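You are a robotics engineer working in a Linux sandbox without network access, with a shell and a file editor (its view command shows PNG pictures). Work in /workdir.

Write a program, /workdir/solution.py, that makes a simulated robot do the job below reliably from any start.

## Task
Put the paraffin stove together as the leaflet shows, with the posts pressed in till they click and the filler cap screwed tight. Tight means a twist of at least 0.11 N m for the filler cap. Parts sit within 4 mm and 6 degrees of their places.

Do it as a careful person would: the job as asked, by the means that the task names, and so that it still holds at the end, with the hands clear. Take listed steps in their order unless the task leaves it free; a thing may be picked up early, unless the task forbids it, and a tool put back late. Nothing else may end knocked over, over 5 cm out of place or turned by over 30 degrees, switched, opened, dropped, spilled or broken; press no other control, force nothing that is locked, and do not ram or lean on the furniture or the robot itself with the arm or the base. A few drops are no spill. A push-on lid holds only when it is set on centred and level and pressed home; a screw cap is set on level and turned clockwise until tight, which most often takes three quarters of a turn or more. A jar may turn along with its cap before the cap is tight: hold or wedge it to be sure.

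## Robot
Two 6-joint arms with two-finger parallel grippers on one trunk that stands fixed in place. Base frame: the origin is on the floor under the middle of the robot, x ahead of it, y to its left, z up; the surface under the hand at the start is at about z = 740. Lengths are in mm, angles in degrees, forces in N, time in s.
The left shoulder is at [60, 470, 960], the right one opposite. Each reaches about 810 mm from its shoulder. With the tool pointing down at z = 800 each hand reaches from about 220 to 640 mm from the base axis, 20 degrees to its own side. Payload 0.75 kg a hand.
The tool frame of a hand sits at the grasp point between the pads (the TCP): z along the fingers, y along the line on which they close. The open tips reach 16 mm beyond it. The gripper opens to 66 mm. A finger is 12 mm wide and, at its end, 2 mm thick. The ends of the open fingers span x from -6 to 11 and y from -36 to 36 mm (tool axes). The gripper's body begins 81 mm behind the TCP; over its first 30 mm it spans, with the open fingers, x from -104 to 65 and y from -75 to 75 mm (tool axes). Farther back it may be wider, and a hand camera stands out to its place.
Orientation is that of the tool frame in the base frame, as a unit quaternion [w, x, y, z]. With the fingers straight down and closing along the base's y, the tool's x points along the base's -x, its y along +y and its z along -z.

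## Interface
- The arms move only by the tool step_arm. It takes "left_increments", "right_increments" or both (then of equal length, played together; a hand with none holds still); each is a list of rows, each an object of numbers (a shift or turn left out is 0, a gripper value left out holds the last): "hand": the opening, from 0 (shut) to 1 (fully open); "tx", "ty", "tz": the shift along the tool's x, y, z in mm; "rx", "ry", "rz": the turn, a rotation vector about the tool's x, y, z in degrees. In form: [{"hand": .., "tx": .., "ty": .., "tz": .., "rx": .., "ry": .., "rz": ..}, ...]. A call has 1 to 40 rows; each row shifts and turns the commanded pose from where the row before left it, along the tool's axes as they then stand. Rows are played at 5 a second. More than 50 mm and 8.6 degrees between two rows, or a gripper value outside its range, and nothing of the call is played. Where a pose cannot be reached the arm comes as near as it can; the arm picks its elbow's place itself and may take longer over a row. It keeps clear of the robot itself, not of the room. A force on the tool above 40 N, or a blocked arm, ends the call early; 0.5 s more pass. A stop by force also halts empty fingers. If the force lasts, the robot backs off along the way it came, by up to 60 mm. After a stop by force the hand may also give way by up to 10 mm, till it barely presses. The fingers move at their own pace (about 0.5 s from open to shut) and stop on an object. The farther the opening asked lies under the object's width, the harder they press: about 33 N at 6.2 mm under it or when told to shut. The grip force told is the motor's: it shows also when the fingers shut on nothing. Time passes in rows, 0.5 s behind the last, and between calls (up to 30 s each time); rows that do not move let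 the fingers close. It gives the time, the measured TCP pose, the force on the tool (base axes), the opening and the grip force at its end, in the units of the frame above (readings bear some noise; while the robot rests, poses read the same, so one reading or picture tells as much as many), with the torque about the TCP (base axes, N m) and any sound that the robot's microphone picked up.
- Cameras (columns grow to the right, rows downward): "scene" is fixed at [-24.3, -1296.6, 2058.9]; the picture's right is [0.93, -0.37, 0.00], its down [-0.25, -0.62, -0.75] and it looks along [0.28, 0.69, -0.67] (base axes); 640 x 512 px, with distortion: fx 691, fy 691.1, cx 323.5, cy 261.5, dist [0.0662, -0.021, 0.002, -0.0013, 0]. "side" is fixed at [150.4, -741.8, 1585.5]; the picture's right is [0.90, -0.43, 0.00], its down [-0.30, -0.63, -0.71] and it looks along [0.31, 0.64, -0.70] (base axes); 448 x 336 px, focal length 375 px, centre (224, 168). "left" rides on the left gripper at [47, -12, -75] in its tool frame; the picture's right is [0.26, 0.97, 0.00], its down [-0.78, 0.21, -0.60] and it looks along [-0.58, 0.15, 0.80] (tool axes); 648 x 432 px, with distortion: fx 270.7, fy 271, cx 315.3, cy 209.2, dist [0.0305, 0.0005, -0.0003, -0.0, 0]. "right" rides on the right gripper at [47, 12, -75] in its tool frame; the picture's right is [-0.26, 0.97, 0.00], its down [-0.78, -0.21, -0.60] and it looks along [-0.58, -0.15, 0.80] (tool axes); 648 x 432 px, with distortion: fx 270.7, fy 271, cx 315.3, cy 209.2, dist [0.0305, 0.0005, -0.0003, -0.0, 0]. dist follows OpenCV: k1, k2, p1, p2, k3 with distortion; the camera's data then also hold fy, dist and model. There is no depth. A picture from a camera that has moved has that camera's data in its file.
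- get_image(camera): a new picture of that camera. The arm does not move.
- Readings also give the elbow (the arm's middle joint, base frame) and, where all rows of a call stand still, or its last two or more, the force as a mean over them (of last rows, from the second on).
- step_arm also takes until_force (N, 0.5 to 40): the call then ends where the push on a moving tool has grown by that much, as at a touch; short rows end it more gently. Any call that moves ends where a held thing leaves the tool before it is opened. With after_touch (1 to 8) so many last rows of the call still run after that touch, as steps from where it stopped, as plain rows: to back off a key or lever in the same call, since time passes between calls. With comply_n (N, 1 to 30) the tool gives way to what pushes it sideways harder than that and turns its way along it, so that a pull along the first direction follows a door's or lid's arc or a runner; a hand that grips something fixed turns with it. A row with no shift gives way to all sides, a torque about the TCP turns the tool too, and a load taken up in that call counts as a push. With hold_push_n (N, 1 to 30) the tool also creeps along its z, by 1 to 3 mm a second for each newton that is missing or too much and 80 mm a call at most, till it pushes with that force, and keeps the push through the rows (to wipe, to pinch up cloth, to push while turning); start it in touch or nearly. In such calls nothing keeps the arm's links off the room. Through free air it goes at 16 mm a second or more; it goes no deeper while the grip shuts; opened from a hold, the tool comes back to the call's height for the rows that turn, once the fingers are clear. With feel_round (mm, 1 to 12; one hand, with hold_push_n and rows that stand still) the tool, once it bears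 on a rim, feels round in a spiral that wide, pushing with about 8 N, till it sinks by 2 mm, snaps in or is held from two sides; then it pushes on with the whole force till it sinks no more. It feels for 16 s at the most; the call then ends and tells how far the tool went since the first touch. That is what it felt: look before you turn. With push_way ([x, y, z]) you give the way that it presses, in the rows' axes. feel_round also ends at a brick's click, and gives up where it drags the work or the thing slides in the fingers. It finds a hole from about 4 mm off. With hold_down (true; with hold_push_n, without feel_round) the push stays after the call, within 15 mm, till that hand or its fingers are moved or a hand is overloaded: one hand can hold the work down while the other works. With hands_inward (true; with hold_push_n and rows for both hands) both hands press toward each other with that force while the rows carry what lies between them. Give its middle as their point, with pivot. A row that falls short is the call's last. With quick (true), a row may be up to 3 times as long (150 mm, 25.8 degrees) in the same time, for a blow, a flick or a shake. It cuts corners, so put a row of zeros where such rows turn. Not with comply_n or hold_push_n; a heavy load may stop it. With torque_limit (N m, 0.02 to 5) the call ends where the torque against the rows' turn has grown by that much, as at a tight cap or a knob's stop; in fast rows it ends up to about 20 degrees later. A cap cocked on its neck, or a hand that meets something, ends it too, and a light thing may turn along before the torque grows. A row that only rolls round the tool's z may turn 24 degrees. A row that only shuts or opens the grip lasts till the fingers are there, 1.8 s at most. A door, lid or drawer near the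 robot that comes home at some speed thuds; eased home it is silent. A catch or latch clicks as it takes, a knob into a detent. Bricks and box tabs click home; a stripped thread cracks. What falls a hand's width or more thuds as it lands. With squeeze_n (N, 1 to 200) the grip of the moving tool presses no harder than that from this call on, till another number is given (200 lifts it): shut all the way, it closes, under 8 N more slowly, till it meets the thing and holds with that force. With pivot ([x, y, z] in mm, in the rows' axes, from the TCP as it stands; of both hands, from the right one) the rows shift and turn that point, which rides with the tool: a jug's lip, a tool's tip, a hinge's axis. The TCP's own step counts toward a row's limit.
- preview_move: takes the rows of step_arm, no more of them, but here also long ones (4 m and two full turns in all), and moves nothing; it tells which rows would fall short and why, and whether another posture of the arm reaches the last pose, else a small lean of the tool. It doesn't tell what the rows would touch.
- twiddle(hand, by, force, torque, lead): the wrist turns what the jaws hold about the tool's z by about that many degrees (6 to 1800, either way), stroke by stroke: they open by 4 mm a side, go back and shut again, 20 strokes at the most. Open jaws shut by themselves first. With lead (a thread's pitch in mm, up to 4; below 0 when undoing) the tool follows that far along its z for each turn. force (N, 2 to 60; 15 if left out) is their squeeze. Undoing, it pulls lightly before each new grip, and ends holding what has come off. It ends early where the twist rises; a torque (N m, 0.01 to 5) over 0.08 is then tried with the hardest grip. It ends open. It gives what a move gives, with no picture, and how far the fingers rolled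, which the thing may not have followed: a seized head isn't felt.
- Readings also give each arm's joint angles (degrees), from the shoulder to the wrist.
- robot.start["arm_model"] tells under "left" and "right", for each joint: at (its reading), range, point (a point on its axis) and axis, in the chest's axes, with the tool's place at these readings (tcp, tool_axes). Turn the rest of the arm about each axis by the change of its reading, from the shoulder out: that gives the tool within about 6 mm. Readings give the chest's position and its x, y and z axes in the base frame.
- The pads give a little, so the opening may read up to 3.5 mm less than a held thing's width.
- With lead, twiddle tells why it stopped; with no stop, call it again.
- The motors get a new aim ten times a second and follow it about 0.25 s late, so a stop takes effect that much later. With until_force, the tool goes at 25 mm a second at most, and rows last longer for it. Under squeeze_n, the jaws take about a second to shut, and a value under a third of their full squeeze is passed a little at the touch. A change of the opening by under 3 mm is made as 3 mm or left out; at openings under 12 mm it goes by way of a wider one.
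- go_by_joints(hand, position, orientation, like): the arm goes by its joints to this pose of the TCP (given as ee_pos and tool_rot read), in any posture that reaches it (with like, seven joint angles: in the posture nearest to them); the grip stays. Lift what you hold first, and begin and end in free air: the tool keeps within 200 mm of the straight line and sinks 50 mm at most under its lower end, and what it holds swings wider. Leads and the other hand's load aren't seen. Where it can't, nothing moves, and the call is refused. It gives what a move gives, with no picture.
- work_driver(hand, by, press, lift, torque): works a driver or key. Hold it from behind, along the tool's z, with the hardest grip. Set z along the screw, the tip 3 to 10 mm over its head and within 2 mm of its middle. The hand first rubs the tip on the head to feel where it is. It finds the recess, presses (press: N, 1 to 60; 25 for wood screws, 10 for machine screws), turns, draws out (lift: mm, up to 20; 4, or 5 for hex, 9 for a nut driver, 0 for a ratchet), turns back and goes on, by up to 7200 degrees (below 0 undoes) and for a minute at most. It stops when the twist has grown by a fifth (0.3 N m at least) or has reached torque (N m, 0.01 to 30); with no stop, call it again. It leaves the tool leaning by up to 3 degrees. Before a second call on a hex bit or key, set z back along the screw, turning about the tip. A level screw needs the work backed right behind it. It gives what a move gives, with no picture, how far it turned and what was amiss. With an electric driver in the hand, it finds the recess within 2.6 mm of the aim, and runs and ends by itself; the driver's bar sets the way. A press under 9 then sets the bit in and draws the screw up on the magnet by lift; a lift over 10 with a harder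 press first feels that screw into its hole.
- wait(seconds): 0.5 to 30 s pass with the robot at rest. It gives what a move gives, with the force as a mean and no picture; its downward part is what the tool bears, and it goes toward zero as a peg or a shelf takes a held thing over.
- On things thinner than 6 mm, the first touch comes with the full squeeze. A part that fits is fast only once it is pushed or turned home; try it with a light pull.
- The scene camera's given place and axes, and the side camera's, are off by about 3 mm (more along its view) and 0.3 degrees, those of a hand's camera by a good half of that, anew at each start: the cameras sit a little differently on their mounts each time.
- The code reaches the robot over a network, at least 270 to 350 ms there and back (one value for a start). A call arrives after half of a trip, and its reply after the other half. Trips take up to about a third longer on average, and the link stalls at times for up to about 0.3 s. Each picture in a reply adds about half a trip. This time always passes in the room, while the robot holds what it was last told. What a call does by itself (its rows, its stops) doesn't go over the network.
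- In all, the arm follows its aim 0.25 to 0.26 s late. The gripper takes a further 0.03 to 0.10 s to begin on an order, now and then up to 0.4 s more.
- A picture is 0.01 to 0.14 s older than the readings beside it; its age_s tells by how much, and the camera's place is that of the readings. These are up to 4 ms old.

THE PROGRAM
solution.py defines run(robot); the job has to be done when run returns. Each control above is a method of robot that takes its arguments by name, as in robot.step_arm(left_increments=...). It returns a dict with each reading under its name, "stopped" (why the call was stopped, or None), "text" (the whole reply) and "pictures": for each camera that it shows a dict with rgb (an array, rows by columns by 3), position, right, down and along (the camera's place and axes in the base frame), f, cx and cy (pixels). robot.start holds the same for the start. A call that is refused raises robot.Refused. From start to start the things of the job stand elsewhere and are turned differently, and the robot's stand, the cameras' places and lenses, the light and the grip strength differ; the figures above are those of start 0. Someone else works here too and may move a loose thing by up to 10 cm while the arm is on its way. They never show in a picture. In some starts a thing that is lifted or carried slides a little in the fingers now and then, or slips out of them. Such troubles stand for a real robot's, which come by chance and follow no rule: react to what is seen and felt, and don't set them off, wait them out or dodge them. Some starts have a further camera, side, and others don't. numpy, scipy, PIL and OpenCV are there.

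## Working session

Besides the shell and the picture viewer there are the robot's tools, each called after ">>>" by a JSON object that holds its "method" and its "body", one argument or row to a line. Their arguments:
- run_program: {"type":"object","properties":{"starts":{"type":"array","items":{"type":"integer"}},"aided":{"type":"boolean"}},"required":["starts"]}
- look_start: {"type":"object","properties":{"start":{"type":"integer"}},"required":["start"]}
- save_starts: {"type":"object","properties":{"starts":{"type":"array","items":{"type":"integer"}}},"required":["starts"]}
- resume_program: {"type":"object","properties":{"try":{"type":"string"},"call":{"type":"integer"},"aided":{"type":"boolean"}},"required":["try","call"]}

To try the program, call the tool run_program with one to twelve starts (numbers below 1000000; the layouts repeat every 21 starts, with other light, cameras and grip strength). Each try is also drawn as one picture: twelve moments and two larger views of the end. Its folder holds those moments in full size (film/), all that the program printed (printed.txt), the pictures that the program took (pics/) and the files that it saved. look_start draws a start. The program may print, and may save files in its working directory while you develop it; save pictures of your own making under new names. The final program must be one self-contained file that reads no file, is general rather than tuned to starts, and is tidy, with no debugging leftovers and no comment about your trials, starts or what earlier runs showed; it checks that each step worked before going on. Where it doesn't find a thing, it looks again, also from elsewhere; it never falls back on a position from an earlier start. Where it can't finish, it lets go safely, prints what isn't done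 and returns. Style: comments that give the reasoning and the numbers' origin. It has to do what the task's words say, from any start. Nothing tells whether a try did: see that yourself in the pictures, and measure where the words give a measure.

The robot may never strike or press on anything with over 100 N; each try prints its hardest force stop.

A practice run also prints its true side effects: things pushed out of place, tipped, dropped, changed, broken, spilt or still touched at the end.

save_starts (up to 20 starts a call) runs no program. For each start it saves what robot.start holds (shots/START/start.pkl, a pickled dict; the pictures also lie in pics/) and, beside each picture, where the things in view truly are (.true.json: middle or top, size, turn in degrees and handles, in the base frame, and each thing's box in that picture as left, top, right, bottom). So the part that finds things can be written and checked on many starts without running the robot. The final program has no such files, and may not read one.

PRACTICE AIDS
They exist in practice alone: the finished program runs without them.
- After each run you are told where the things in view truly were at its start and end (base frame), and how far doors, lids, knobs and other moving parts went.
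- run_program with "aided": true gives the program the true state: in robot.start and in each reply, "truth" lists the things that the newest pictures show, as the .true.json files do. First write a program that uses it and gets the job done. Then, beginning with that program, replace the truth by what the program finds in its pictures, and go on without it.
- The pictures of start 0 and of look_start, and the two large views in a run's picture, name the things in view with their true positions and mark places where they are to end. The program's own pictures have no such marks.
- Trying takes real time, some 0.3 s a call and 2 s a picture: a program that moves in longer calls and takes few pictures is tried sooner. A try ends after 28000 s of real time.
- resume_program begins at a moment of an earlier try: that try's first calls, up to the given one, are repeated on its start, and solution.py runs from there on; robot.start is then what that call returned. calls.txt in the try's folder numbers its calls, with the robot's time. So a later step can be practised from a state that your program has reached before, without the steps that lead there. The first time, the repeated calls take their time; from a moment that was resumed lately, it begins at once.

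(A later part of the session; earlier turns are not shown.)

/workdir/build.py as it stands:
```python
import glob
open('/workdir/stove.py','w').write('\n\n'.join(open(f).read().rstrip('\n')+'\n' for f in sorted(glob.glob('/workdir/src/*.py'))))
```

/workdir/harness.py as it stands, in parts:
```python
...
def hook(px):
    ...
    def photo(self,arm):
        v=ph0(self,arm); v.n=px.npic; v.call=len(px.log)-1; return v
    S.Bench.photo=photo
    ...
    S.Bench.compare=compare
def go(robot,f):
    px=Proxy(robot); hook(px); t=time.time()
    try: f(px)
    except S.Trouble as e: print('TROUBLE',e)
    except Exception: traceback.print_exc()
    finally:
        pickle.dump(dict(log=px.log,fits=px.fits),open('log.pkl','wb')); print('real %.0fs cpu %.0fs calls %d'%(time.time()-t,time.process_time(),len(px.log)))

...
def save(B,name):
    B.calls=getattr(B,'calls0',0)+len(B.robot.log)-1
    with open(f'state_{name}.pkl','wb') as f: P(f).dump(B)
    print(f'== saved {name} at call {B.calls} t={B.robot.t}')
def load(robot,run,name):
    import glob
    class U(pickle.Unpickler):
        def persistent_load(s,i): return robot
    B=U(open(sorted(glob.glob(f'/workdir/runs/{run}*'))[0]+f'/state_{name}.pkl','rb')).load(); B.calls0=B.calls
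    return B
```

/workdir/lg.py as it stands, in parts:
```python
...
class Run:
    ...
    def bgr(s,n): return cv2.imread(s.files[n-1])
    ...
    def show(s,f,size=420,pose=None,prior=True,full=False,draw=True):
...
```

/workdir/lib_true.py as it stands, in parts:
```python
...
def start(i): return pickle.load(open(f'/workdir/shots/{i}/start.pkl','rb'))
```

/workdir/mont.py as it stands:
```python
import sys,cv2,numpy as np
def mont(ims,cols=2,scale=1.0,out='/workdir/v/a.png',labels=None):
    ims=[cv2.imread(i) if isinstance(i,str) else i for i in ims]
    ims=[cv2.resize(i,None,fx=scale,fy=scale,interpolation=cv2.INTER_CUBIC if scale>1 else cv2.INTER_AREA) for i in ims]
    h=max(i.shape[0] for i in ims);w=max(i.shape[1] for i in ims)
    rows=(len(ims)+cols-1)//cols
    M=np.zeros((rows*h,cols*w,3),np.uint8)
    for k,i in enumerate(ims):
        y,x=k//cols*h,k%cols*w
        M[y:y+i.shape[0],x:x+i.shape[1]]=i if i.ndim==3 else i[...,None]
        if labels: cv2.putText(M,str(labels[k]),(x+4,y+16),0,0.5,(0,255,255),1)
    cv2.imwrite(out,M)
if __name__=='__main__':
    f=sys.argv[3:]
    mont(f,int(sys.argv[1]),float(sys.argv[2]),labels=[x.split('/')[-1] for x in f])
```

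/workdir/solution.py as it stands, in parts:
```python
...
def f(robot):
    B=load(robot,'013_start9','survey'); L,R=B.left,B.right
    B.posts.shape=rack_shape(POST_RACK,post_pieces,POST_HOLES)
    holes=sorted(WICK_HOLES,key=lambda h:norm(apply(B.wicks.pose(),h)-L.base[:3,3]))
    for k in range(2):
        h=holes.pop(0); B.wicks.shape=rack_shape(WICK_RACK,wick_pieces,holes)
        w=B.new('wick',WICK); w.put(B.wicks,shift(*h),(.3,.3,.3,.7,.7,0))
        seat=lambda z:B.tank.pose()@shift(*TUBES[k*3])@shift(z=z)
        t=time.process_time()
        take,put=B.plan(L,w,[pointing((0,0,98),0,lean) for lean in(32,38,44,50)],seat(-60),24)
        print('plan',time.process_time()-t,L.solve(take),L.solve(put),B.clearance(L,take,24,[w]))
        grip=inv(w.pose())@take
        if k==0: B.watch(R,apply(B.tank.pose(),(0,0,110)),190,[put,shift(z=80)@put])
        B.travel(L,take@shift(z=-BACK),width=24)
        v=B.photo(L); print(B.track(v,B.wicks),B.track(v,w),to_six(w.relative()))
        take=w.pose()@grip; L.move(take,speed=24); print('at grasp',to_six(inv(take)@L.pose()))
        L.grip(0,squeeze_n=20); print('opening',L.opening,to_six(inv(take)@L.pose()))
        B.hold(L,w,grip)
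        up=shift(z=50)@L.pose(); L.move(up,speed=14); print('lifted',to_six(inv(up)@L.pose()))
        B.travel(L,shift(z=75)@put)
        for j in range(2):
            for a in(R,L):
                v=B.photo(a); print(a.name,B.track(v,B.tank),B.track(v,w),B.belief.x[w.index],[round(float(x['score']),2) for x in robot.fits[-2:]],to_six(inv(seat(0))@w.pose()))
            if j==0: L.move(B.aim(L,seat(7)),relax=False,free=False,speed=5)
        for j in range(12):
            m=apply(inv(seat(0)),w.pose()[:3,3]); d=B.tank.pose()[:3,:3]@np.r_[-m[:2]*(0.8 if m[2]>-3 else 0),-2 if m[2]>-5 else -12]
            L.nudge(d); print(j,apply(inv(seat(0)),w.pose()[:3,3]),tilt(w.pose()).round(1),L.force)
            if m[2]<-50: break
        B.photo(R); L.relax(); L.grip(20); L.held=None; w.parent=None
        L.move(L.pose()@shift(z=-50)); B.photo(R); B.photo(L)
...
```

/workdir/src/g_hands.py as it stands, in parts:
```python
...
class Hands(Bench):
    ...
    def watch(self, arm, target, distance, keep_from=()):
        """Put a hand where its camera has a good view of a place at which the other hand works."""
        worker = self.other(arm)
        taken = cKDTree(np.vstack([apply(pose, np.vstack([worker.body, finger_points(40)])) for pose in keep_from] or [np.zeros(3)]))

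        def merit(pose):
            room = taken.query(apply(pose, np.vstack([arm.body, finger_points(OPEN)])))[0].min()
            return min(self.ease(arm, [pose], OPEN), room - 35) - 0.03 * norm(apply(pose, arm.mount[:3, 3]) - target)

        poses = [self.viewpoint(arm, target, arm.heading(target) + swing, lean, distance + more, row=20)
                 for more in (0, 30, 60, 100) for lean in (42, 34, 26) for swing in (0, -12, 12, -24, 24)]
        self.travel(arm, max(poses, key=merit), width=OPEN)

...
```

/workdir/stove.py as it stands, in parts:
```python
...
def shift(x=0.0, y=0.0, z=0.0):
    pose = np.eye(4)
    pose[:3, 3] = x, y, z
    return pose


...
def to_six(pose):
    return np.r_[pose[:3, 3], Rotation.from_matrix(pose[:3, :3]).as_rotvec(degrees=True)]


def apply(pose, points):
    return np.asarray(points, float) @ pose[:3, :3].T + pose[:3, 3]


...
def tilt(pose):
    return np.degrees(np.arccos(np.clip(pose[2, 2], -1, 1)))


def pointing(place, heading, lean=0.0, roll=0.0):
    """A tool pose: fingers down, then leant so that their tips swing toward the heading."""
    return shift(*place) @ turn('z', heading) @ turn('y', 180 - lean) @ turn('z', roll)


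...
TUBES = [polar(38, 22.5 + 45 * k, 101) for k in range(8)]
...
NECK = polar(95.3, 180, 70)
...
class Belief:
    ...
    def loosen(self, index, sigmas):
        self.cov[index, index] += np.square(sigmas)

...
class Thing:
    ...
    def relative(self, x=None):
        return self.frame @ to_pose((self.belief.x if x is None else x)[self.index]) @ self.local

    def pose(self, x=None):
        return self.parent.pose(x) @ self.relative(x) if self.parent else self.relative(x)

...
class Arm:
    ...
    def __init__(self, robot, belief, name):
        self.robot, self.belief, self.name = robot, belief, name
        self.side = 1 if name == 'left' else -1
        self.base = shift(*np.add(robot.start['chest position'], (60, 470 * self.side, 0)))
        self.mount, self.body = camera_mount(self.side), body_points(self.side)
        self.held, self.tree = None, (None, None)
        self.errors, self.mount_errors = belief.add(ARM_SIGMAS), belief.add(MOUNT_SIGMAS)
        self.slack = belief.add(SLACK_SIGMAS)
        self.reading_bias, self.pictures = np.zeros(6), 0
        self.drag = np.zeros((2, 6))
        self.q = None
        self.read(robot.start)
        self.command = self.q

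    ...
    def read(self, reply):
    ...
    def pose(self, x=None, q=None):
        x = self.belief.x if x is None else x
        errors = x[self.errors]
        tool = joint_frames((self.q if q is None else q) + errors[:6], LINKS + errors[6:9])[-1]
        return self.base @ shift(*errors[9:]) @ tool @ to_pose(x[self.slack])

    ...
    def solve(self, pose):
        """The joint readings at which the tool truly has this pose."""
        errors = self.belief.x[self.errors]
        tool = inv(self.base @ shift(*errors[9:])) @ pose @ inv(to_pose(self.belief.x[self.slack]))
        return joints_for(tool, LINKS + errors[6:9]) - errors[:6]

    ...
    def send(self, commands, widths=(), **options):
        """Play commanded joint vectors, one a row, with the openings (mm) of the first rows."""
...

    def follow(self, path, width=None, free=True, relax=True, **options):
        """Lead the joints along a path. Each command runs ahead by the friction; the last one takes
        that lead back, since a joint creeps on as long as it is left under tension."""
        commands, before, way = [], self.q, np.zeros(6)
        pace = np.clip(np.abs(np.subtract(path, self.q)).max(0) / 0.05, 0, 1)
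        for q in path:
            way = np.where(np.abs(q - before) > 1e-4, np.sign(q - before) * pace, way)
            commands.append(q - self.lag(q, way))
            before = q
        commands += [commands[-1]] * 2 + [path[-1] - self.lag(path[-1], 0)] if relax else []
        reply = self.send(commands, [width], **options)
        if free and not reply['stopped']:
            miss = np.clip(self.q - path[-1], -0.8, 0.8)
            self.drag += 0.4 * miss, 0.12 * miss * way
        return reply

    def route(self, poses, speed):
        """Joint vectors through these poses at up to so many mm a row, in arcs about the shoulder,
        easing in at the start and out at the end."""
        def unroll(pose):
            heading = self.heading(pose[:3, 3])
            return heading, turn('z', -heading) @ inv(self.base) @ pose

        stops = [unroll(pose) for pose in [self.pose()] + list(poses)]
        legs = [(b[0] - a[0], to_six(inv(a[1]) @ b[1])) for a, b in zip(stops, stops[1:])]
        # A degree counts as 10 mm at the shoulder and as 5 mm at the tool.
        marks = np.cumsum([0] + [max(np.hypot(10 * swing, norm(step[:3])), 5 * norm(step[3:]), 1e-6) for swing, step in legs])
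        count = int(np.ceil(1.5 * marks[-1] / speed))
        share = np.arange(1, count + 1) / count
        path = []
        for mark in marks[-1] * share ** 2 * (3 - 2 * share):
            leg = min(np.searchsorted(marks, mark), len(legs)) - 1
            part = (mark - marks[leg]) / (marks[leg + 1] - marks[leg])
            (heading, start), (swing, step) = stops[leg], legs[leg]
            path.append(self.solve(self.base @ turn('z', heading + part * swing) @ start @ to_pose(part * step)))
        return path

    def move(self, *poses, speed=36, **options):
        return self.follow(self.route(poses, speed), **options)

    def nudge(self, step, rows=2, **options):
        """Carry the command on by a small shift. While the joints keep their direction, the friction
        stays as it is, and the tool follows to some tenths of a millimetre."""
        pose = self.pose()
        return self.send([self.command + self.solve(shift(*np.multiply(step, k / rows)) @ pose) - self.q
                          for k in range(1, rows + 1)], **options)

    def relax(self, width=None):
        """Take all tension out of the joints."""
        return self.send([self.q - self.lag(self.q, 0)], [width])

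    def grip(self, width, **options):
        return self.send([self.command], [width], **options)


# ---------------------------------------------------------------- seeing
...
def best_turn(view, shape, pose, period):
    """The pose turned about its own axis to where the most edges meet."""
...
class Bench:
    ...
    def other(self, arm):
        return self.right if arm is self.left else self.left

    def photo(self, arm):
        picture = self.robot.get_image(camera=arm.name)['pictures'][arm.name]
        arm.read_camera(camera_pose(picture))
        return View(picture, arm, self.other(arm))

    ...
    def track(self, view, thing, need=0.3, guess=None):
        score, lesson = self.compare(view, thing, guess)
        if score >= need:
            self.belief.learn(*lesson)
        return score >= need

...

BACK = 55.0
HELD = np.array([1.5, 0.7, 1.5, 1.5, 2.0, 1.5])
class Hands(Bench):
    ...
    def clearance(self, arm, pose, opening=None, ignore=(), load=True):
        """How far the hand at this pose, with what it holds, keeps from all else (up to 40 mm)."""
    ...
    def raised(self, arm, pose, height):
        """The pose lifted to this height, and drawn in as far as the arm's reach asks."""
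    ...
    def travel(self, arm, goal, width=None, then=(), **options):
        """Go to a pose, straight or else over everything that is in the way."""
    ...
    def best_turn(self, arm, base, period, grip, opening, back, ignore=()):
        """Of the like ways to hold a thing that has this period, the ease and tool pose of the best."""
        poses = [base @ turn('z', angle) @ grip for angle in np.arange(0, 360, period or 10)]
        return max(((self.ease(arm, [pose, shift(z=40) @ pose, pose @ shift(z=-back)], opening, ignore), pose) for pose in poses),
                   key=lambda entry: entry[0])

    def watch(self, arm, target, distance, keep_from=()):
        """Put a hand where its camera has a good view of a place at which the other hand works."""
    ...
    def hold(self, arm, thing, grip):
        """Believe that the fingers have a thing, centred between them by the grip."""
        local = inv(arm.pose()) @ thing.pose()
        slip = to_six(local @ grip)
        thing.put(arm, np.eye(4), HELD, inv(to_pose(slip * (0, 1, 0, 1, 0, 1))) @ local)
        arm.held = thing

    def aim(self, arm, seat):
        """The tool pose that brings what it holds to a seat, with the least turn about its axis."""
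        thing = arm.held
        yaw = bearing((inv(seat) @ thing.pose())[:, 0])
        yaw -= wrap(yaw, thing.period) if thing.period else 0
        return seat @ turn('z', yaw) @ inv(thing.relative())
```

>>> {"method": "resume_program", "body": {
  "try": "013_start9",
  "call": 47
}}

```text
start 9: the program ran to its end; ended at 138 s after 6 calls; force stops 0; side effects: wick is still touched; picture: runs/014_start9/film.png
truly, at the start (base frame, mm): stove tank middle [475.0, 24.0, 790.0], turned -88.0 degrees; wick middle [570.0, 318.0, 803.0], turned -90.0 degrees; wick middle [570.0, 284.0, 803.0], turned -90.0 degrees; wick middle [570.0, 250.0, 803.0], turned -90.0 degrees; wick middle [570.0, 216.0, 803.0], turned -90.0 degrees; wick middle [606.0, 318.0, 803.0], turned -90.0 degrees; wick middle [606.0, 284.0, 803.0], turned -90.0 degrees; wick middle [606.0, 250.0, 803.0], turned -90.0 degrees; wick middle [606.0, 216.0, 803.0], turned -90.0 degrees; narrow sleeve middle [392.0, -159.0, 780.0], turned -62.0 degrees; wide sleeve middle [562.0, -364.0, 780.0], turned -93.0 degrees; heat jacket middle [551.0, -193.0, 780.0], turned -92.0 degrees; flame spreader middle [286.0, -127.0, 752.0], turned -85.0 degrees; drip plate middle [412.0, 324.0, 748.0], turned -90.0 degrees; pot support middle [356.0, -335.0, 756.0], turned -98.0 degrees; post middle [617.0, 457.0, 814.0], turned -83.0 degrees
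truly, at the end (base frame, mm): stove tank middle [475.0, 24.0, 790.0], turned -88.0 degrees; wick middle [570.0, 318.0, 854.0], turned -90.0 degrees; wick middle [570.0, 284.0, 803.0], turned -90.0 degrees; wick middle [570.0, 250.0, 803.0], turned -90.0 degrees; wick middle [570.0, 216.0, 803.0], turned -90.0 degrees; wick middle [606.0, 318.0, 803.0], turned -90.0 degrees; wick middle [606.0, 284.0, 803.0], turned -90.0 degrees; wick middle [606.0, 250.0, 803.0], turned -90.0 degrees; wick middle [606.0, 216.0, 803.0], turned -90.0 degrees; narrow sleeve middle [392.0, -159.0, 780.0], turned -62.0 degrees; wide sleeve middle [562.0, -364.0, 780.0], turned -93.0 degrees; heat jacket middle [551.0, -193.0, 780.0], turned -92.0 degrees; flame spreader middle [286.0, -127.0, 752.0], turned -85.0 degrees; drip plate middle [412.0, 324.0, 748.0], turned -90.0 degrees; pot support middle [356.0, -335.0, 756.0], turned -98.0 degrees; post middle [617.0, 457.0, 814.0], turned -83.0 degrees
plan 0.510940312 [ -8.77  41.16  85.   -38.49  33.18  70.84] [-42.93  49.81  61.62  -4.82  35.5    9.15] 10.005674139795465
True True [ 18.18 -50.93   5.96   0.47   0.31   0.  ]
at grasp [ 0.33  1.3   0.31 -0.29  0.45  0.25]
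opening 6.8 [-1.03  0.12  0.44  0.08 -0.02 -0.06]
lifted [ 0.19 -0.1  -0.44 -0.16 -0.06 -0.  ]
TROUBLE the left hand has no free way
real 12s cpu 2s calls 7
```

```bash
cd /workdir && python3 - <<'E'
p='harness.py'; s=open(p).read()
s=s.replace("""    except S.Trouble as e: print('TROUBLE',e)
    except Exception: traceback.print_exc()
""","""    except S.Trouble as e: print('TROUBLE',e); dump()
    except Exception: traceback.print_exc(); dump()
""").replace("def go(robot,f):","""LAST=[]
def dump():
    if LAST: save(LAST[-1],'end')
def go(robot,f):""").replace("        v=ph0(self,arm);","        LAST[:]=[self]; v=ph0(self,arm);")
open(p,'w').write(s)
E
```

```text
(no output)
```

>>> {"method": "resume_program", "body": {
  "try": "013_start9",
  "call": 47
}}

```text
start 9: the program ran to its end; ended at 138 s after 6 calls; force stops 0; side effects: wick is still touched; picture: runs/015_start9/film.png
truly, at the start (base frame, mm): stove tank middle [475.0, 24.0, 790.0], turned -88.0 degrees; wick middle [570.0, 318.0, 803.0], turned -90.0 degrees; wick middle [570.0, 284.0, 803.0], turned -90.0 degrees; wick middle [570.0, 250.0, 803.0], turned -90.0 degrees; wick middle [570.0, 216.0, 803.0], turned -90.0 degrees; wick middle [606.0, 318.0, 803.0], turned -90.0 degrees; wick middle [606.0, 284.0, 803.0], turned -90.0 degrees; wick middle [606.0, 250.0, 803.0], turned -90.0 degrees; wick middle [606.0, 216.0, 803.0], turned -90.0 degrees; narrow sleeve middle [392.0, -159.0, 780.0], turned -62.0 degrees; wide sleeve middle [562.0, -364.0, 780.0], turned -93.0 degrees; heat jacket middle [551.0, -193.0, 780.0], turned -92.0 degrees; flame spreader middle [286.0, -127.0, 752.0], turned -85.0 degrees; drip plate middle [412.0, 324.0, 748.0], turned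 -90.0 degrees; pot support middle [356.0, -335.0, 756.0], turned -98.0 degrees; post middle [617.0, 457.0, 814.0], turned -83.0 degrees
truly, at the end (base frame, mm): stove tank middle [475.0, 24.0, 790.0], turned -88.0 degrees; wick middle [571.0, 319.0, 855.0], turned -90.0 degrees; wick middle [570.0, 284.0, 803.0], turned -90.0 degrees; wick middle [570.0, 250.0, 803.0], turned -90.0 degrees; wick middle [570.0, 216.0, 803.0], turned -90.0 degrees; wick middle [606.0, 318.0, 803.0], turned -90.0 degrees; wick middle [606.0, 284.0, 803.0], turned -90.0 degrees; wick middle [606.0, 250.0, 803.0], turned -90.0 degrees; wick middle [606.0, 216.0, 803.0], turned -90.0 degrees; narrow sleeve middle [392.0, -159.0, 780.0], turned -62.0 degrees; wide sleeve middle [562.0, -364.0, 780.0], turned -93.0 degrees; heat jacket middle [551.0, -193.0, 780.0], turned -92.0 degrees; flame spreader middle [286.0, -127.0, 752.0], turned -85.0 degrees; drip plate middle [412.0, 324.0, 748.0], turned -90.0 degrees; pot support middle [356.0, -335.0, 756.0], turned -98.0 degrees; post middle [617.0, 457.0, 814.0], turned -83.0 degrees
plan 0.522603043 [ -8.77  41.16  85.   -38.49  33.18  70.84] [-42.93  49.81  61.62  -4.82  35.5    9.15] 10.005674139795465
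True True [ 18.15 -50.99   5.97   0.46   0.36   0.  ]
at grasp [-1.68  2.34  0.27 -0.13 -0.01 -0.13]
opening 6.8 [-1.27  1.89  0.48 -0.13 -0.01 -0.13]
lifted [-0.16 -1.06 -1.54  0.18 -0.18  0.01]
TROUBLE the left hand has no free way
== saved end at call 53 t=137.6
real 13s cpu 2s calls 7
```

```bash
cd /workdir && cat > t31.py <<'E'
from harness import *
from stove import *
B=load(None,'015_start9','end'); L,R=B.left,B.right; w=L.held
seat=B.tank.pose()@shift(*TUBES[0])@shift(z=15)
goal=L.pose(q=np.array([-42.93,49.81,61.62,-4.82,35.5,9.15])); goal=shift(z=75)@goal; start=L.pose()
print(start[:3,3],goal[:3,3],B.clearance(L,start),B.clearance(L,goal),R.pose()[:3,3])
for h in (960,990,1020):
    way=[B.raised(L,p,h) for p in(start,goal)]
    print(np.array([B.clearance(L,L.pose(q=q)) for q in L.route(way+[goal],25)]).round())
E
python3 t31.py
```

```text
[563.69 316.77 894.55] [501.48  38.51 953.01] 16.299390737044632 14.28094145914551 [396.55 -51.33 975.81]
[18. 25. 27. 27. 27. 26.  7.  3.  3. 10.  3. 25. 40. 40. 40. 23. 23. 22. 22. 21. 16. 14.]
[18. 23. 27. 27. 27. 27. 27. 32. 33. 33. 33. 33. 33. 33. 40. 40. 40. 40. 38. 21.  8. 14. 24. 21. 16. 14.]
[18. 23. 27. 27. 27. 27. 27. 27. 40. 40. 40. 40. 40. 40. 40. 40. 40. 40. 40. 39. 19. -2. -3.  5. 16. 25. 21. 16. 14.]
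```

```bash
cd /workdir && python3 - <<'E'
p='src/g_hands.py'; s=open(p).read()
s=s.replace("room - 35) - 0.03","room - 50) - 0.03").replace("for lean in (42, 34, 26)","for lean in (50, 42, 34, 26)")
open(p,'w').write(s)
p='solution.py'; s=open(p).read()
s=s.replace("190,[put,shift(z=80)@put])","220,[shift(z=z)@put for z in(0,60,120)]); print(R.pose()[:3,3],R.q)")
open(p,'w').write(s)
E
python3 build.py
```

```text
(no output)
```

>>> {"method": "resume_program", "body": {
  "try": "013_start9",
  "call": 47
}}

```text
start 9: the program ran to its end; ended at 210 s after 58 calls; force stops 0; side effects: none; picture: runs/016_start9/film.png
truly, at the start (base frame, mm): stove tank middle [475.0, 24.0, 790.0], turned -88.0 degrees; wick middle [570.0, 318.0, 803.0], turned -90.0 degrees; wick middle [570.0, 284.0, 803.0], turned -90.0 degrees; wick middle [570.0, 250.0, 803.0], turned -90.0 degrees; wick middle [570.0, 216.0, 803.0], turned -90.0 degrees; wick middle [606.0, 318.0, 803.0], turned -90.0 degrees; wick middle [606.0, 284.0, 803.0], turned -90.0 degrees; wick middle [606.0, 250.0, 803.0], turned -90.0 degrees; wick middle [606.0, 216.0, 803.0], turned -90.0 degrees; narrow sleeve middle [392.0, -159.0, 780.0], turned -62.0 degrees; wide sleeve middle [562.0, -364.0, 780.0], turned -93.0 degrees; heat jacket middle [551.0, -193.0, 780.0], turned -92.0 degrees; flame spreader middle [286.0, -127.0, 752.0], turned -85.0 degrees; drip plate middle [412.0, 324.0, 748.0], turned -90.0 degrees; pot support middle [356.0, -335.0, 756.0], turned -98.0 degrees; post middle [617.0, 457.0, 814.0], turned -83.0 degrees
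truly, at the end (base frame, mm): stove tank middle [475.0, 24.0, 790.0], turned -88.0 degrees; wick middle [510.0, 40.0, 803.0], turned -104.0 degrees; wick middle [439.0, 37.0, 803.0], turned -92.0 degrees; wick middle [570.0, 250.0, 803.0], turned -90.0 degrees; wick middle [570.0, 216.0, 803.0], turned -90.0 degrees; wick middle [606.0, 318.0, 803.0], turned -90.0 degrees; wick middle [606.0, 284.0, 803.0], turned -90.0 degrees; wick middle [606.0, 250.0, 803.0], turned -90.0 degrees; wick middle [606.0, 216.0, 803.0], turned -90.0 degrees; narrow sleeve middle [392.0, -159.0, 780.0], turned -62.0 degrees; wide sleeve middle [562.0, -364.0, 780.0], turned -93.0 degrees; heat jacket middle [551.0, -193.0, 780.0], turned -92.0 degrees; flame spreader middle [286.0, -127.0, 752.0], turned -85.0 degrees; drip plate middle [412.0, 324.0, 748.0], turned -90.0 degrees; pot support middle [356.0, -335.0, 756.0], turned -98.0 degrees; post middle [617.0, 457.0, 814.0], turned -83.0 degrees
10.005674139795465
[368.34 -82.62 976.91] [52.39 20.26 90.29 -2.24 32.84  6.66]
True True [ 18.22 -50.91   5.99   0.45   0.25   0.  ]
at grasp [-0.08  0.75  0.28  0.09  0.45  0.17]
opening 6.8 [-1.    0.96  0.15 -0.01 -0.03  0.1 ]
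lifted [-0.41  0.04 -1.73 -0.16 -0.05 -0.01]
right True True [-1.81  0.12  0.12 -0.77  0.42  0.47] [0.52, 0.82] [  2.15  -1.34  14.8   -0.88  -1.57 179.59]
left True True [-2.64  0.31 -0.56  0.16  0.44 -0.08] [0.39, 0.71] [  0.65  -1.74  15.83   0.51  -0.58 179.62]
right True True [-2.6   0.3  -0.6   0.14  0.37 -0.09] [0.52, 0.83] [  0.7    1.     6.33  -0.11   0.25 179.34]
left True True [-2.69  0.32 -0.5   0.17  0.42 -0.11] [0.42, 0.68] [ -0.1    1.21   6.12   0.17   0.41 179.36]
0 [-0.08  0.84  6.71] 0.4 [ 1.5 -1.2 -2.2]
1 [0.03 0.44 6.99] 0.5 [ 0.5 -0.9  0. ]
2 [ 1.3  -1.26  7.48] 0.9 [ 3.7 -3.3  0.4]
3 [ 0.62 -0.28  4.27] 0.8 [ 4.2 -3.2  0.3]
4 [ 0.61 -0.09  3.37] 0.8 [ 3.5 -2.8  0.7]
5 [ 0.66 -0.31  2.76] 1.0 [ 2.9 -2.9  0.7]
6 [-0.84 -0.62  0.56] 0.9 [ 4.3 -3.9  0.4]
7 [-0.74 -1.03  0.55] 1.1 [ 1.7 -3.1  0.2]
8 [-0.94  0.06 -2.15] 0.9 [ 3.8 -3.   0.6]
9 [-0.75 -0.54 -1.96] 1.2 [ 1.2 -1.7  0.7]
10 [ 0.38 -0.47 -2.27] 1.3 [ 2.7 -1.8  0.8]
11 [ 0.38 -0.28 -2.97] 1.3 [ 1.3 -1.7  1.7]
plan 0.5674601770000001 [-13.07  42.05  83.44 -36.22  31.59  65.17] [-49.16  41.21  77.09   1.05  28.43  -0.93] 10.00567413979541
True True [ 18.16 -16.97   5.99   0.42   0.27   0.  ]
at grasp [ 1.48 -0.22  0.76 -0.07  0.34 -0.06]
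opening 6.8 [-0.25 -0.54  0.19  0.12 -0.14 -0.05]
lifted [-2.64 -1.04 -2.2  -0.12 -0.39 -0.22]
right True True [-1.42  0.22 -0.26 -1.    0.29  0.61] [0.51, 0.53] [ -0.05   2.19  14.07  -0.14  -2.29 179.57]
left True True [-2.23  0.15 -1.03 -0.1  -0.14 -0.06] [0.41, 0.65] [ -1.03  -0.22  15.72   0.73  -0.68 179.68]
right True True [-2.18  0.12 -1.1  -0.14 -0.07 -0.16] [0.52, 0.57] [  1.03   1.06   7.16   0.13  -0.4  179.76]
left True True [-2.11  0.09 -1.15 -0.14 -0.09 -0.15] [0.41, 0.67] [  0.67   1.64   6.58   0.13  -0.57 179.76]
0 [0.76 1.12 4.76] 0.2 [ 0.6 -1.8  1.8]
1 [0.35 0.82 2.77] 0.3 [ 0.4 -0.5  0.5]
2 [0.18 0.75 0.58] 0.4 [0.1 0.1 0.4]
3 [ 0.29 -0.98 -2.35] 0.2 [ 0.9 -0.3  1.2]
4 [-0.13 -0.75 -4.36] 0.2 [-0.3 -0.9  1.6]
5 [ 0.31 -0.91 -5.57] 0.3 [0.3 0.8 1.3]
6 [ -0.23  -0.35 -17.48] 0.3 [ 0.2 -0.7  1.2]
7 [  0.08  -0.53 -29.99] 0.3 [ 0.4 -0.8  2. ]
8 [  0.42  -1.03 -41.68] 0.2 [-0.6  0.6  2.5]
9 [  0.5   -1.03 -50.9 ] 0.4 [ 1.6 -0.3  1.8]
10 [  0.39  -0.81 -64.68] 0.2 [-1.3  1.3  2.6]
real 82s cpu 4s calls 59
```

```bash
cd /workdir && ls runs/016_start9/film runs/016_start9/pics | tr '\n' ' '; python3 - <<'E'
from lg import *
R=Run('016'); n=len(R.pc)
F=[f for f in R.fits if f['name']=='wick']
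mont([R.show(F[3]),R.show(F[4]),cv2.resize(R.bgr(n-1)[60:270,220:430],(420,420),interpolation=cv2.INTER_CUBIC),R.show(F[3],full=True),R.show(F[4],full=True),cv2.resize(R.bgr(n)[0:420,100:520],(420,420))],3)
E
```

```text
runs/016_start9/film: 00_121s.png 01_130s.png 02_138s.png 03_146s.png 04_154s.png 05_164s.png 06_164s.png 07_173s.png 08_185s.png 09_196s.png 10_207s.png 11_210s.png  runs/016_start9/pics: 065_left.json 065_left.png 069_left.json 069_left.png 075_right.json 075_right.png 076_left.json 076_left.png 079_right.json 079_right.png 080_left.json 080_left.png 094_right.json 094_right.png 099_right.json 099_right.png 100_left.json 100_left.png 103_left.json 103_left.png 109_right.json 109_right.png 110_left.json 110_left.png 112_right.json 112_right.png 113_left.json 113_left.png 126_right.json 126_right.png 131_right.json 131_right.png 132_left.json 132_left.png 
```

View /workdir/v/a.png

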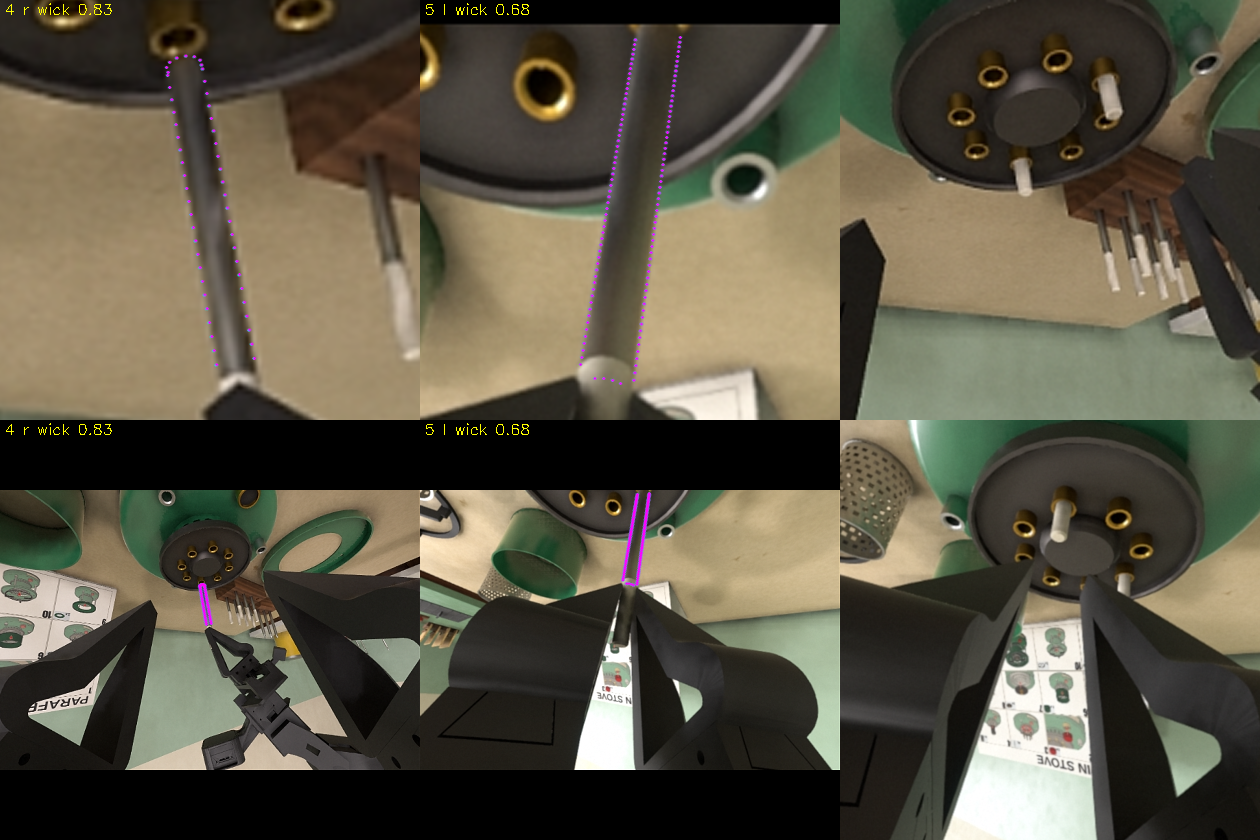

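View /workdir/runs/016_start9/film.png

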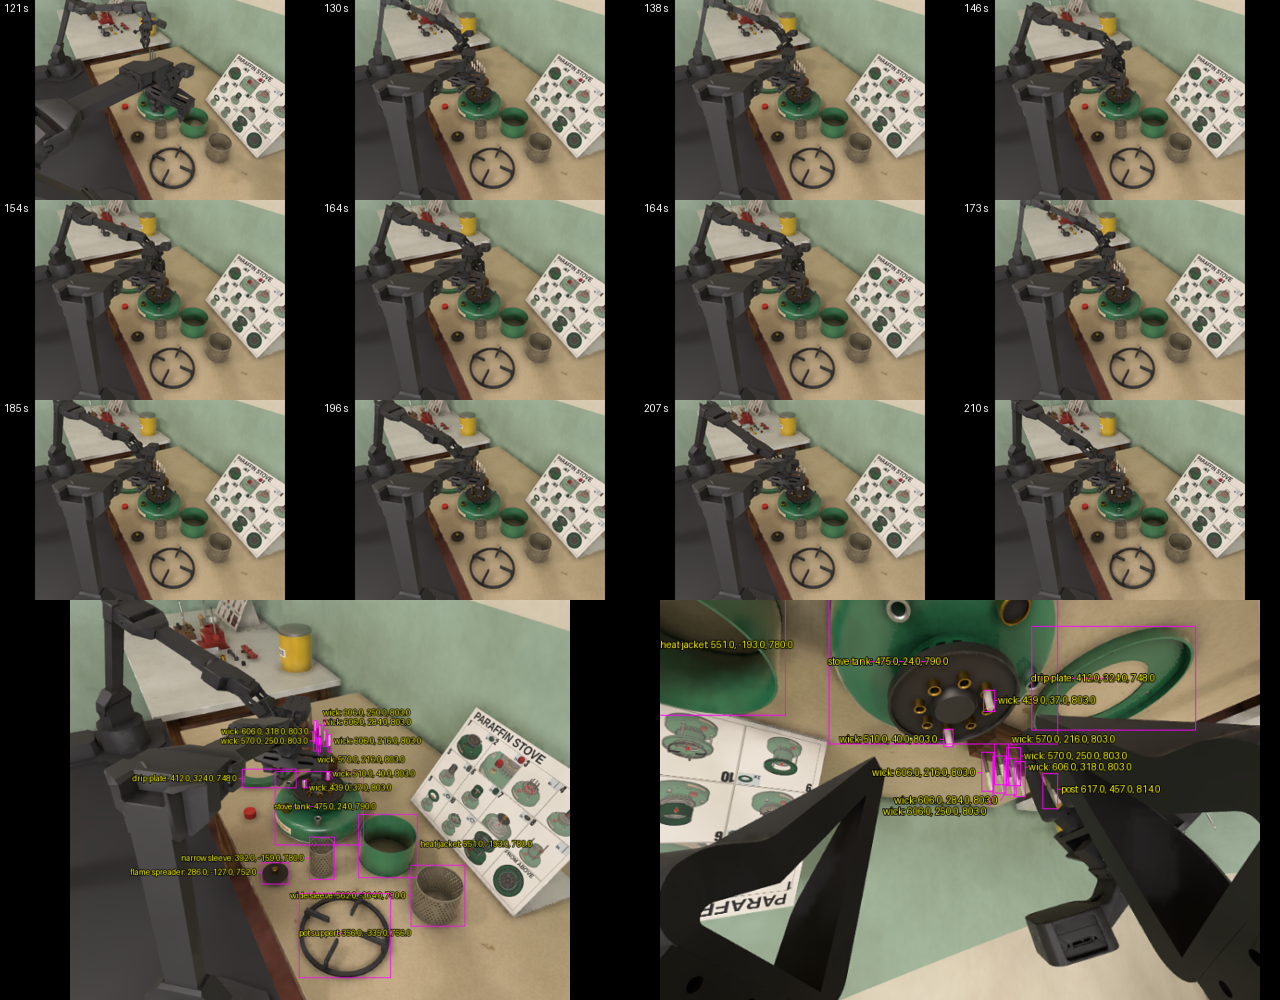

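```bash
cd /workdir && for d in runs/00[3-8]*; do echo $d $(ls $d/pics/*.png 2>/dev/null| wc -l) $(ls $d | tr '\n' ' '); done; grep -l -i leaf runs/*/solution.py; ls v
```

```text
runs/003_start2 4 pics
runs/004_start0 16 calls.txt film film.png log.pkl pics printed.txt solution.py
runs/005_start0 48 calls.txt film film.png log.pkl pics printed.txt solution.py
runs/006_start0 4 calls.txt film film.png log.pkl pics printed.txt solution.py
runs/006_start1 4 calls.txt film film.png log.pkl pics printed.txt solution.py
runs/007_start1 4 film film.png pics printed.txt solution.py
runs/008_start1 4 calls.txt film film.png log.pkl pics printed.txt solution.py
runs/005_start0/solution.py
a.png
b.png
fr.pkl
m1.png
m2.png
m3.png
pnp.pkl
pnp2.pkl
views.pkl
```

```bash
cd /workdir && grep -n -i -B1 -A3 leaf runs/005_start0/solution.py; python3 mont.py 8 0.24 runs/005_start0/pics/*.png
```

```text
37-    for y,z in ((-430,800),(-330,800),(-230,800),(-120,800),(-150,880),(-280,880),(-420,880),(-280,960)):
38:        look('right',[735+(z-740)*0.3,y,z],0,35,170,0,'leaflet',off=25)
```

View /workdir/v/a.png

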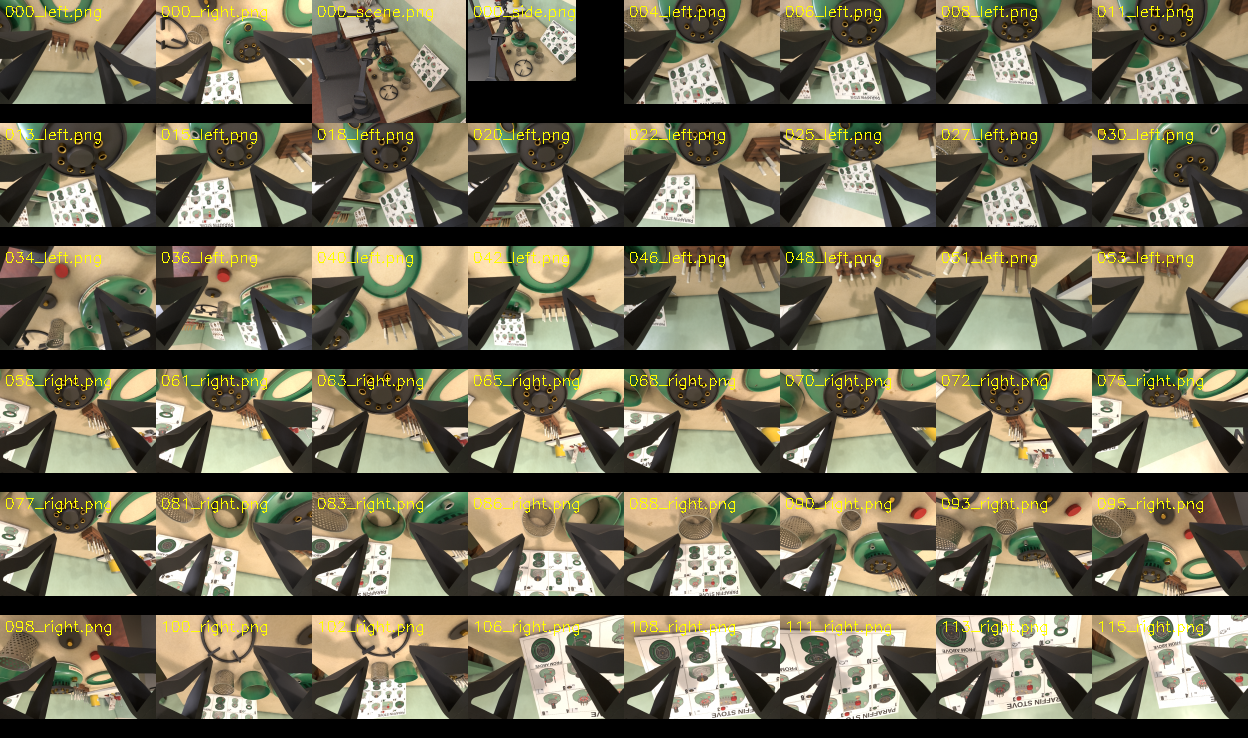

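```bash
cd /workdir && python3 - <<'E'
from mont import *
ims=[cv2.imread(f'runs/005_start0/pics/{n}_right.png')[::-1,::-1] for n in (111,113,115,108)]
mont([i[0:432,110:540].copy() for i in ims],2,1.5)
E
```

```text
(no output)
```

View /workdir/v/a.png

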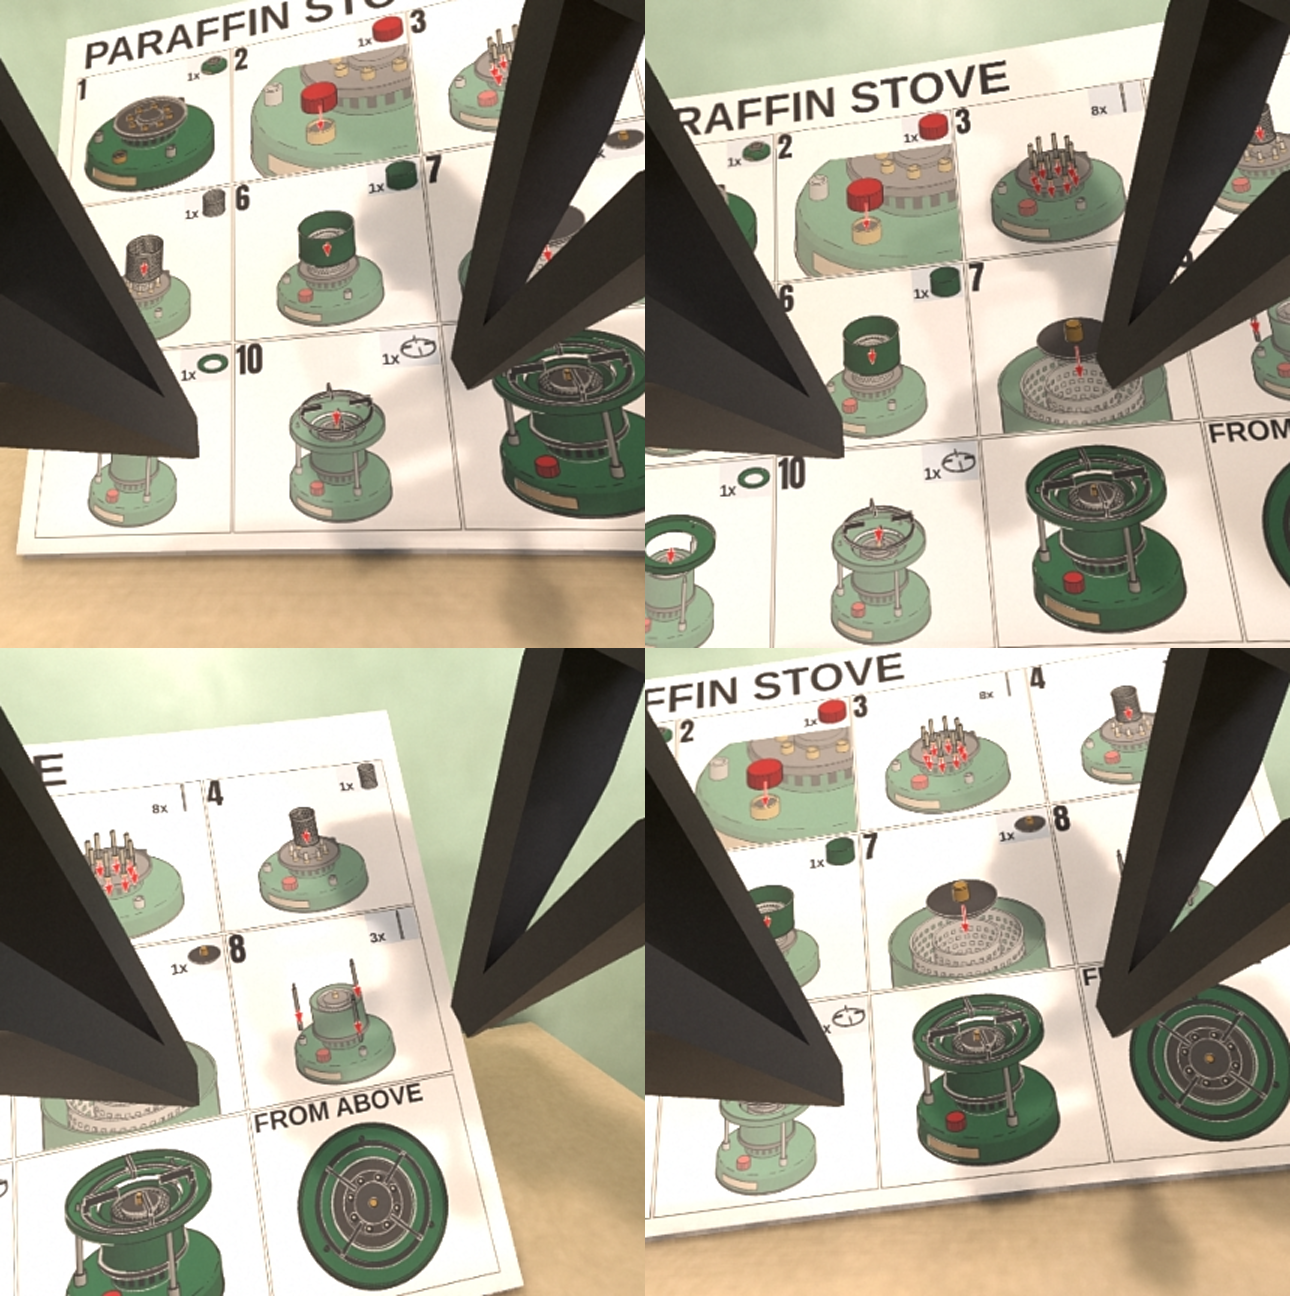

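```bash
cd /workdir && python3 - <<'E'
p='src/d_arm.py'; s=open(p).read()
a=s.index('    def follow('); b=s.index('    def route(')
s=s[:a]+'''    def follow(self, path, width=None, free=True, relax=True, **options):
        """Lead the joints along a path. Each command runs ahead by the friction; the last one takes
        that lead back, since a joint creeps on as long as it is left under tension."""
        commands, before, way = [], self.q, np.zeros(6)
        pace = np.clip(np.abs(np.subtract(path, self.q)).max(0) / 0.05, 0, 1)
        for q in path:
            way = np.where(np.abs(q - before) > 1e-4, np.sign(q - before) * pace, way)
            commands.append(q - self.lag(q, way))
            before = q
        if relax:
            commands += [commands[-1]] * 2 + [path[-1] - self.lag(path[-1], 0)]
        reply = self.send(commands, [width], **options)
        self.way = 0 * way if relax else way
        if free and not reply['stopped']:
            miss = np.clip(self.q - path[-1], -0.8, 0.8)
            self.drag += 0.4 * miss, 0.12 * miss * way
        return reply

'''+s[b:]
a=s.index('    def nudge('); b=s.index('    def grip(')
s=s[:a]+'''    def nudge(self, step, rows=2, **options):
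        """Carry the command on by a small shift. A joint that keeps its direction keeps its friction
        and follows closely; only one that has to turn back is given a new lead."""
        change = self.solve(shift(*step) @ self.pose()) - self.q
        way = np.where(np.abs(change) > (0.025, 0.3, 0.05, 0.1, 0.1, 0.1), np.sign(change), self.way)
        start = self.command + self.lag(self.q, self.way) - self.lag(self.q, way)
        self.way = way
        return self.send([start + change * k / rows for k in range(1, rows + 1)], **options)

    def relax(self, width=None):
        """Take all tension out of the joints."""
        self.way = np.zeros(6)
        return self.send([self.q - self.lag(self.q, 0)], [width])

'''+s[b:]
s=s.replace("        self.drag = np.zeros((2, 6))\n","        self.drag, self.way = np.zeros((2, 6)), np.zeros(6)\n")
open(p,'w').write(s)

p='src/g_hands.py'; s=open(p).read()
s+='''
    def confirm(self, arm, thing):
        """Whether a loose thing is still about where it was seen."""
        self.belief.loosen(thing.index, (1.5, 1.5, 0, 0, 0, 1))
        return self.track(self.photo(arm), thing, 0.35)

    def grasp(self, arm, thing, grip, opening, width, squeeze):
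        """Close in on a thing from just behind, and lift it if the fingers find its width."""
        pose = thing.pose() @ grip
        arm.move(pose, speed=24)
        if norm(arm.pose()[:3, 3] - pose[:3, 3]) > 2.5:
            arm.move(pose)
        log('at grasp', to_six(inv(pose) @ arm.pose()))
        arm.grip(0, squeeze_n=squeeze)
        log('opening', arm.opening)
        if not max(width - 4, 0.3) < arm.opening < width + 3:
            arm.relax(opening)
            arm.move(pose @ shift(z=-BACK))
            return False
        self.hold(arm, thing, grip)
        arm.move(shift(z=50) @ arm.pose(), speed=14)
        return True

    def offset(self, thing, seat):
        return (inv(self.tank.pose() @ seat) @ thing.pose())[:3, 3]

    def measure(self, arm):
        """Look at the tank and at the held thing with both cameras."""
        seen = 0
        for eye in (self.other(arm), arm):
            view = self.photo(eye)
            self.track(view, self.tank)
            seen += self.track(view, arm.held)
        log('held', arm.held.name, self.belief.x[arm.held.index], [round(float(x['score']), 2) for x in self.robot.fits[-4:]])
        return seen

    def lower(self, arm, seat, entry, play, stop=-3.0, push=6.0):
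        """Lower the held thing in steps, centred while it is above the entry, till it is down to the
        stop or lags by the push (all mm over the seat). Gives how high it is then."""
        thing, lag, waits = arm.held, 0.0, 0
        arm.move(self.aim(arm, self.tank.pose() @ seat @ shift(z=entry + 7)), relax=False, free=False, speed=5)
        x, y, z = self.offset(thing, seat)
        while z > stop + 1 and lag < push:
            free = z > entry - 1
            down = 2.5 if z > entry - 4 else min(20, max(z - max(stop, 0), 3))
            if free and np.hypot(x, y) > play and entry < z < entry + 4 and waits < 4:
                down, waits = 0.5, waits + 1
            step = (self.tank.pose() @ seat)[:3, :3] @ (-0.8 * x * free, -0.8 * y * free, -down)
            if arm.nudge(step, rows=2 + int(down / 5))['stopped']:
                break
            x, y, now = self.offset(thing, seat)
            lag, z = 0 if now > entry + 2 else max(0, lag + down - (z - now)), now
            log('  lower', np.array([x, y, z - entry]), round(lag, 1), tilt(thing.pose()).round(1), arm.force)
        return z

    def let_go(self, arm, opening):
        thing = arm.held
        arm.relax(opening)
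        thing.put(self.tank, inv(self.tank.pose()) @ thing.pose(), (1.5, 1.5, 1.5, 1, 1, 1))
        arm.held = None
'''
s=s.replace("BACK = 55.0","log = print\nBACK = 55.0")
open(p,'w').write(s)
E
python3 build.py
cat > solution.py <<'E'
import sys; sys.path.insert(0,'/workdir')
from harness import *
from stove import *
def f(robot):
    B=load(robot,'013_start9','survey'); L,R=B.left,B.right; L.way=R.way=np.zeros(6)
    c=B.cap; seat=shift(*NECK)@shift(z=-13); grip=pointing((0,0,19.5),0)
    put=B.tank.pose()@seat@grip
    e,take=B.best_turn(L,c.pose(),0,grip,50,BACK,[c]); print(e,L.solve(take),L.solve(put),B.clearance(L,put,41))
    g=inv(c.pose())@take
    B.travel(L,take@shift(z=-BACK),width=50); print(B.confirm(L,c))
    print(B.grasp(L,c,g,50,33,12))
    B.travel(L,shift(z=28)@put)
    B.watch(R,apply(B.tank.pose(),NECK),200,[shift(z=z)@put for z in(0,60)])
    B.measure(L)
    print(B.lower(L,seat,13,.8,push=8))
    B.measure(L); print(B.offset(c,seat),tilt(c.pose()))
    save(B,'cap')
    L.relax()
    def roll(a,**k): return L.send([L.command+(0,0,0,0,0,a)],**k)
    r=roll(20); print(L.torque,L.q[5]-L.command[5])
    for k in range(14):
        L.grip(41); roll(-40); L.grip(0,squeeze_n=10); t0=L.torque[2]; q0=L.q[5]
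        r=roll(40); print(k,t0,L.torque[2],L.q[5]-q0,(L.q[5]-L.command[5]).round(2),L.opening,L.pose()[:3,3],L.force)
        if k%4==0: B.photo(R)
    L.relax(45); L.move(shift(z=50)@L.pose()); B.let_go(L,45); c.put(B.tank,seat,(1,1,3,1,1,0))
    for a in (L,R):
        v=B.photo(a); B.track(v,B.tank); print(B.track(v,c),to_six(c.relative()))
def run(robot): go(robot,f)
E
```

```text
(no output)
```

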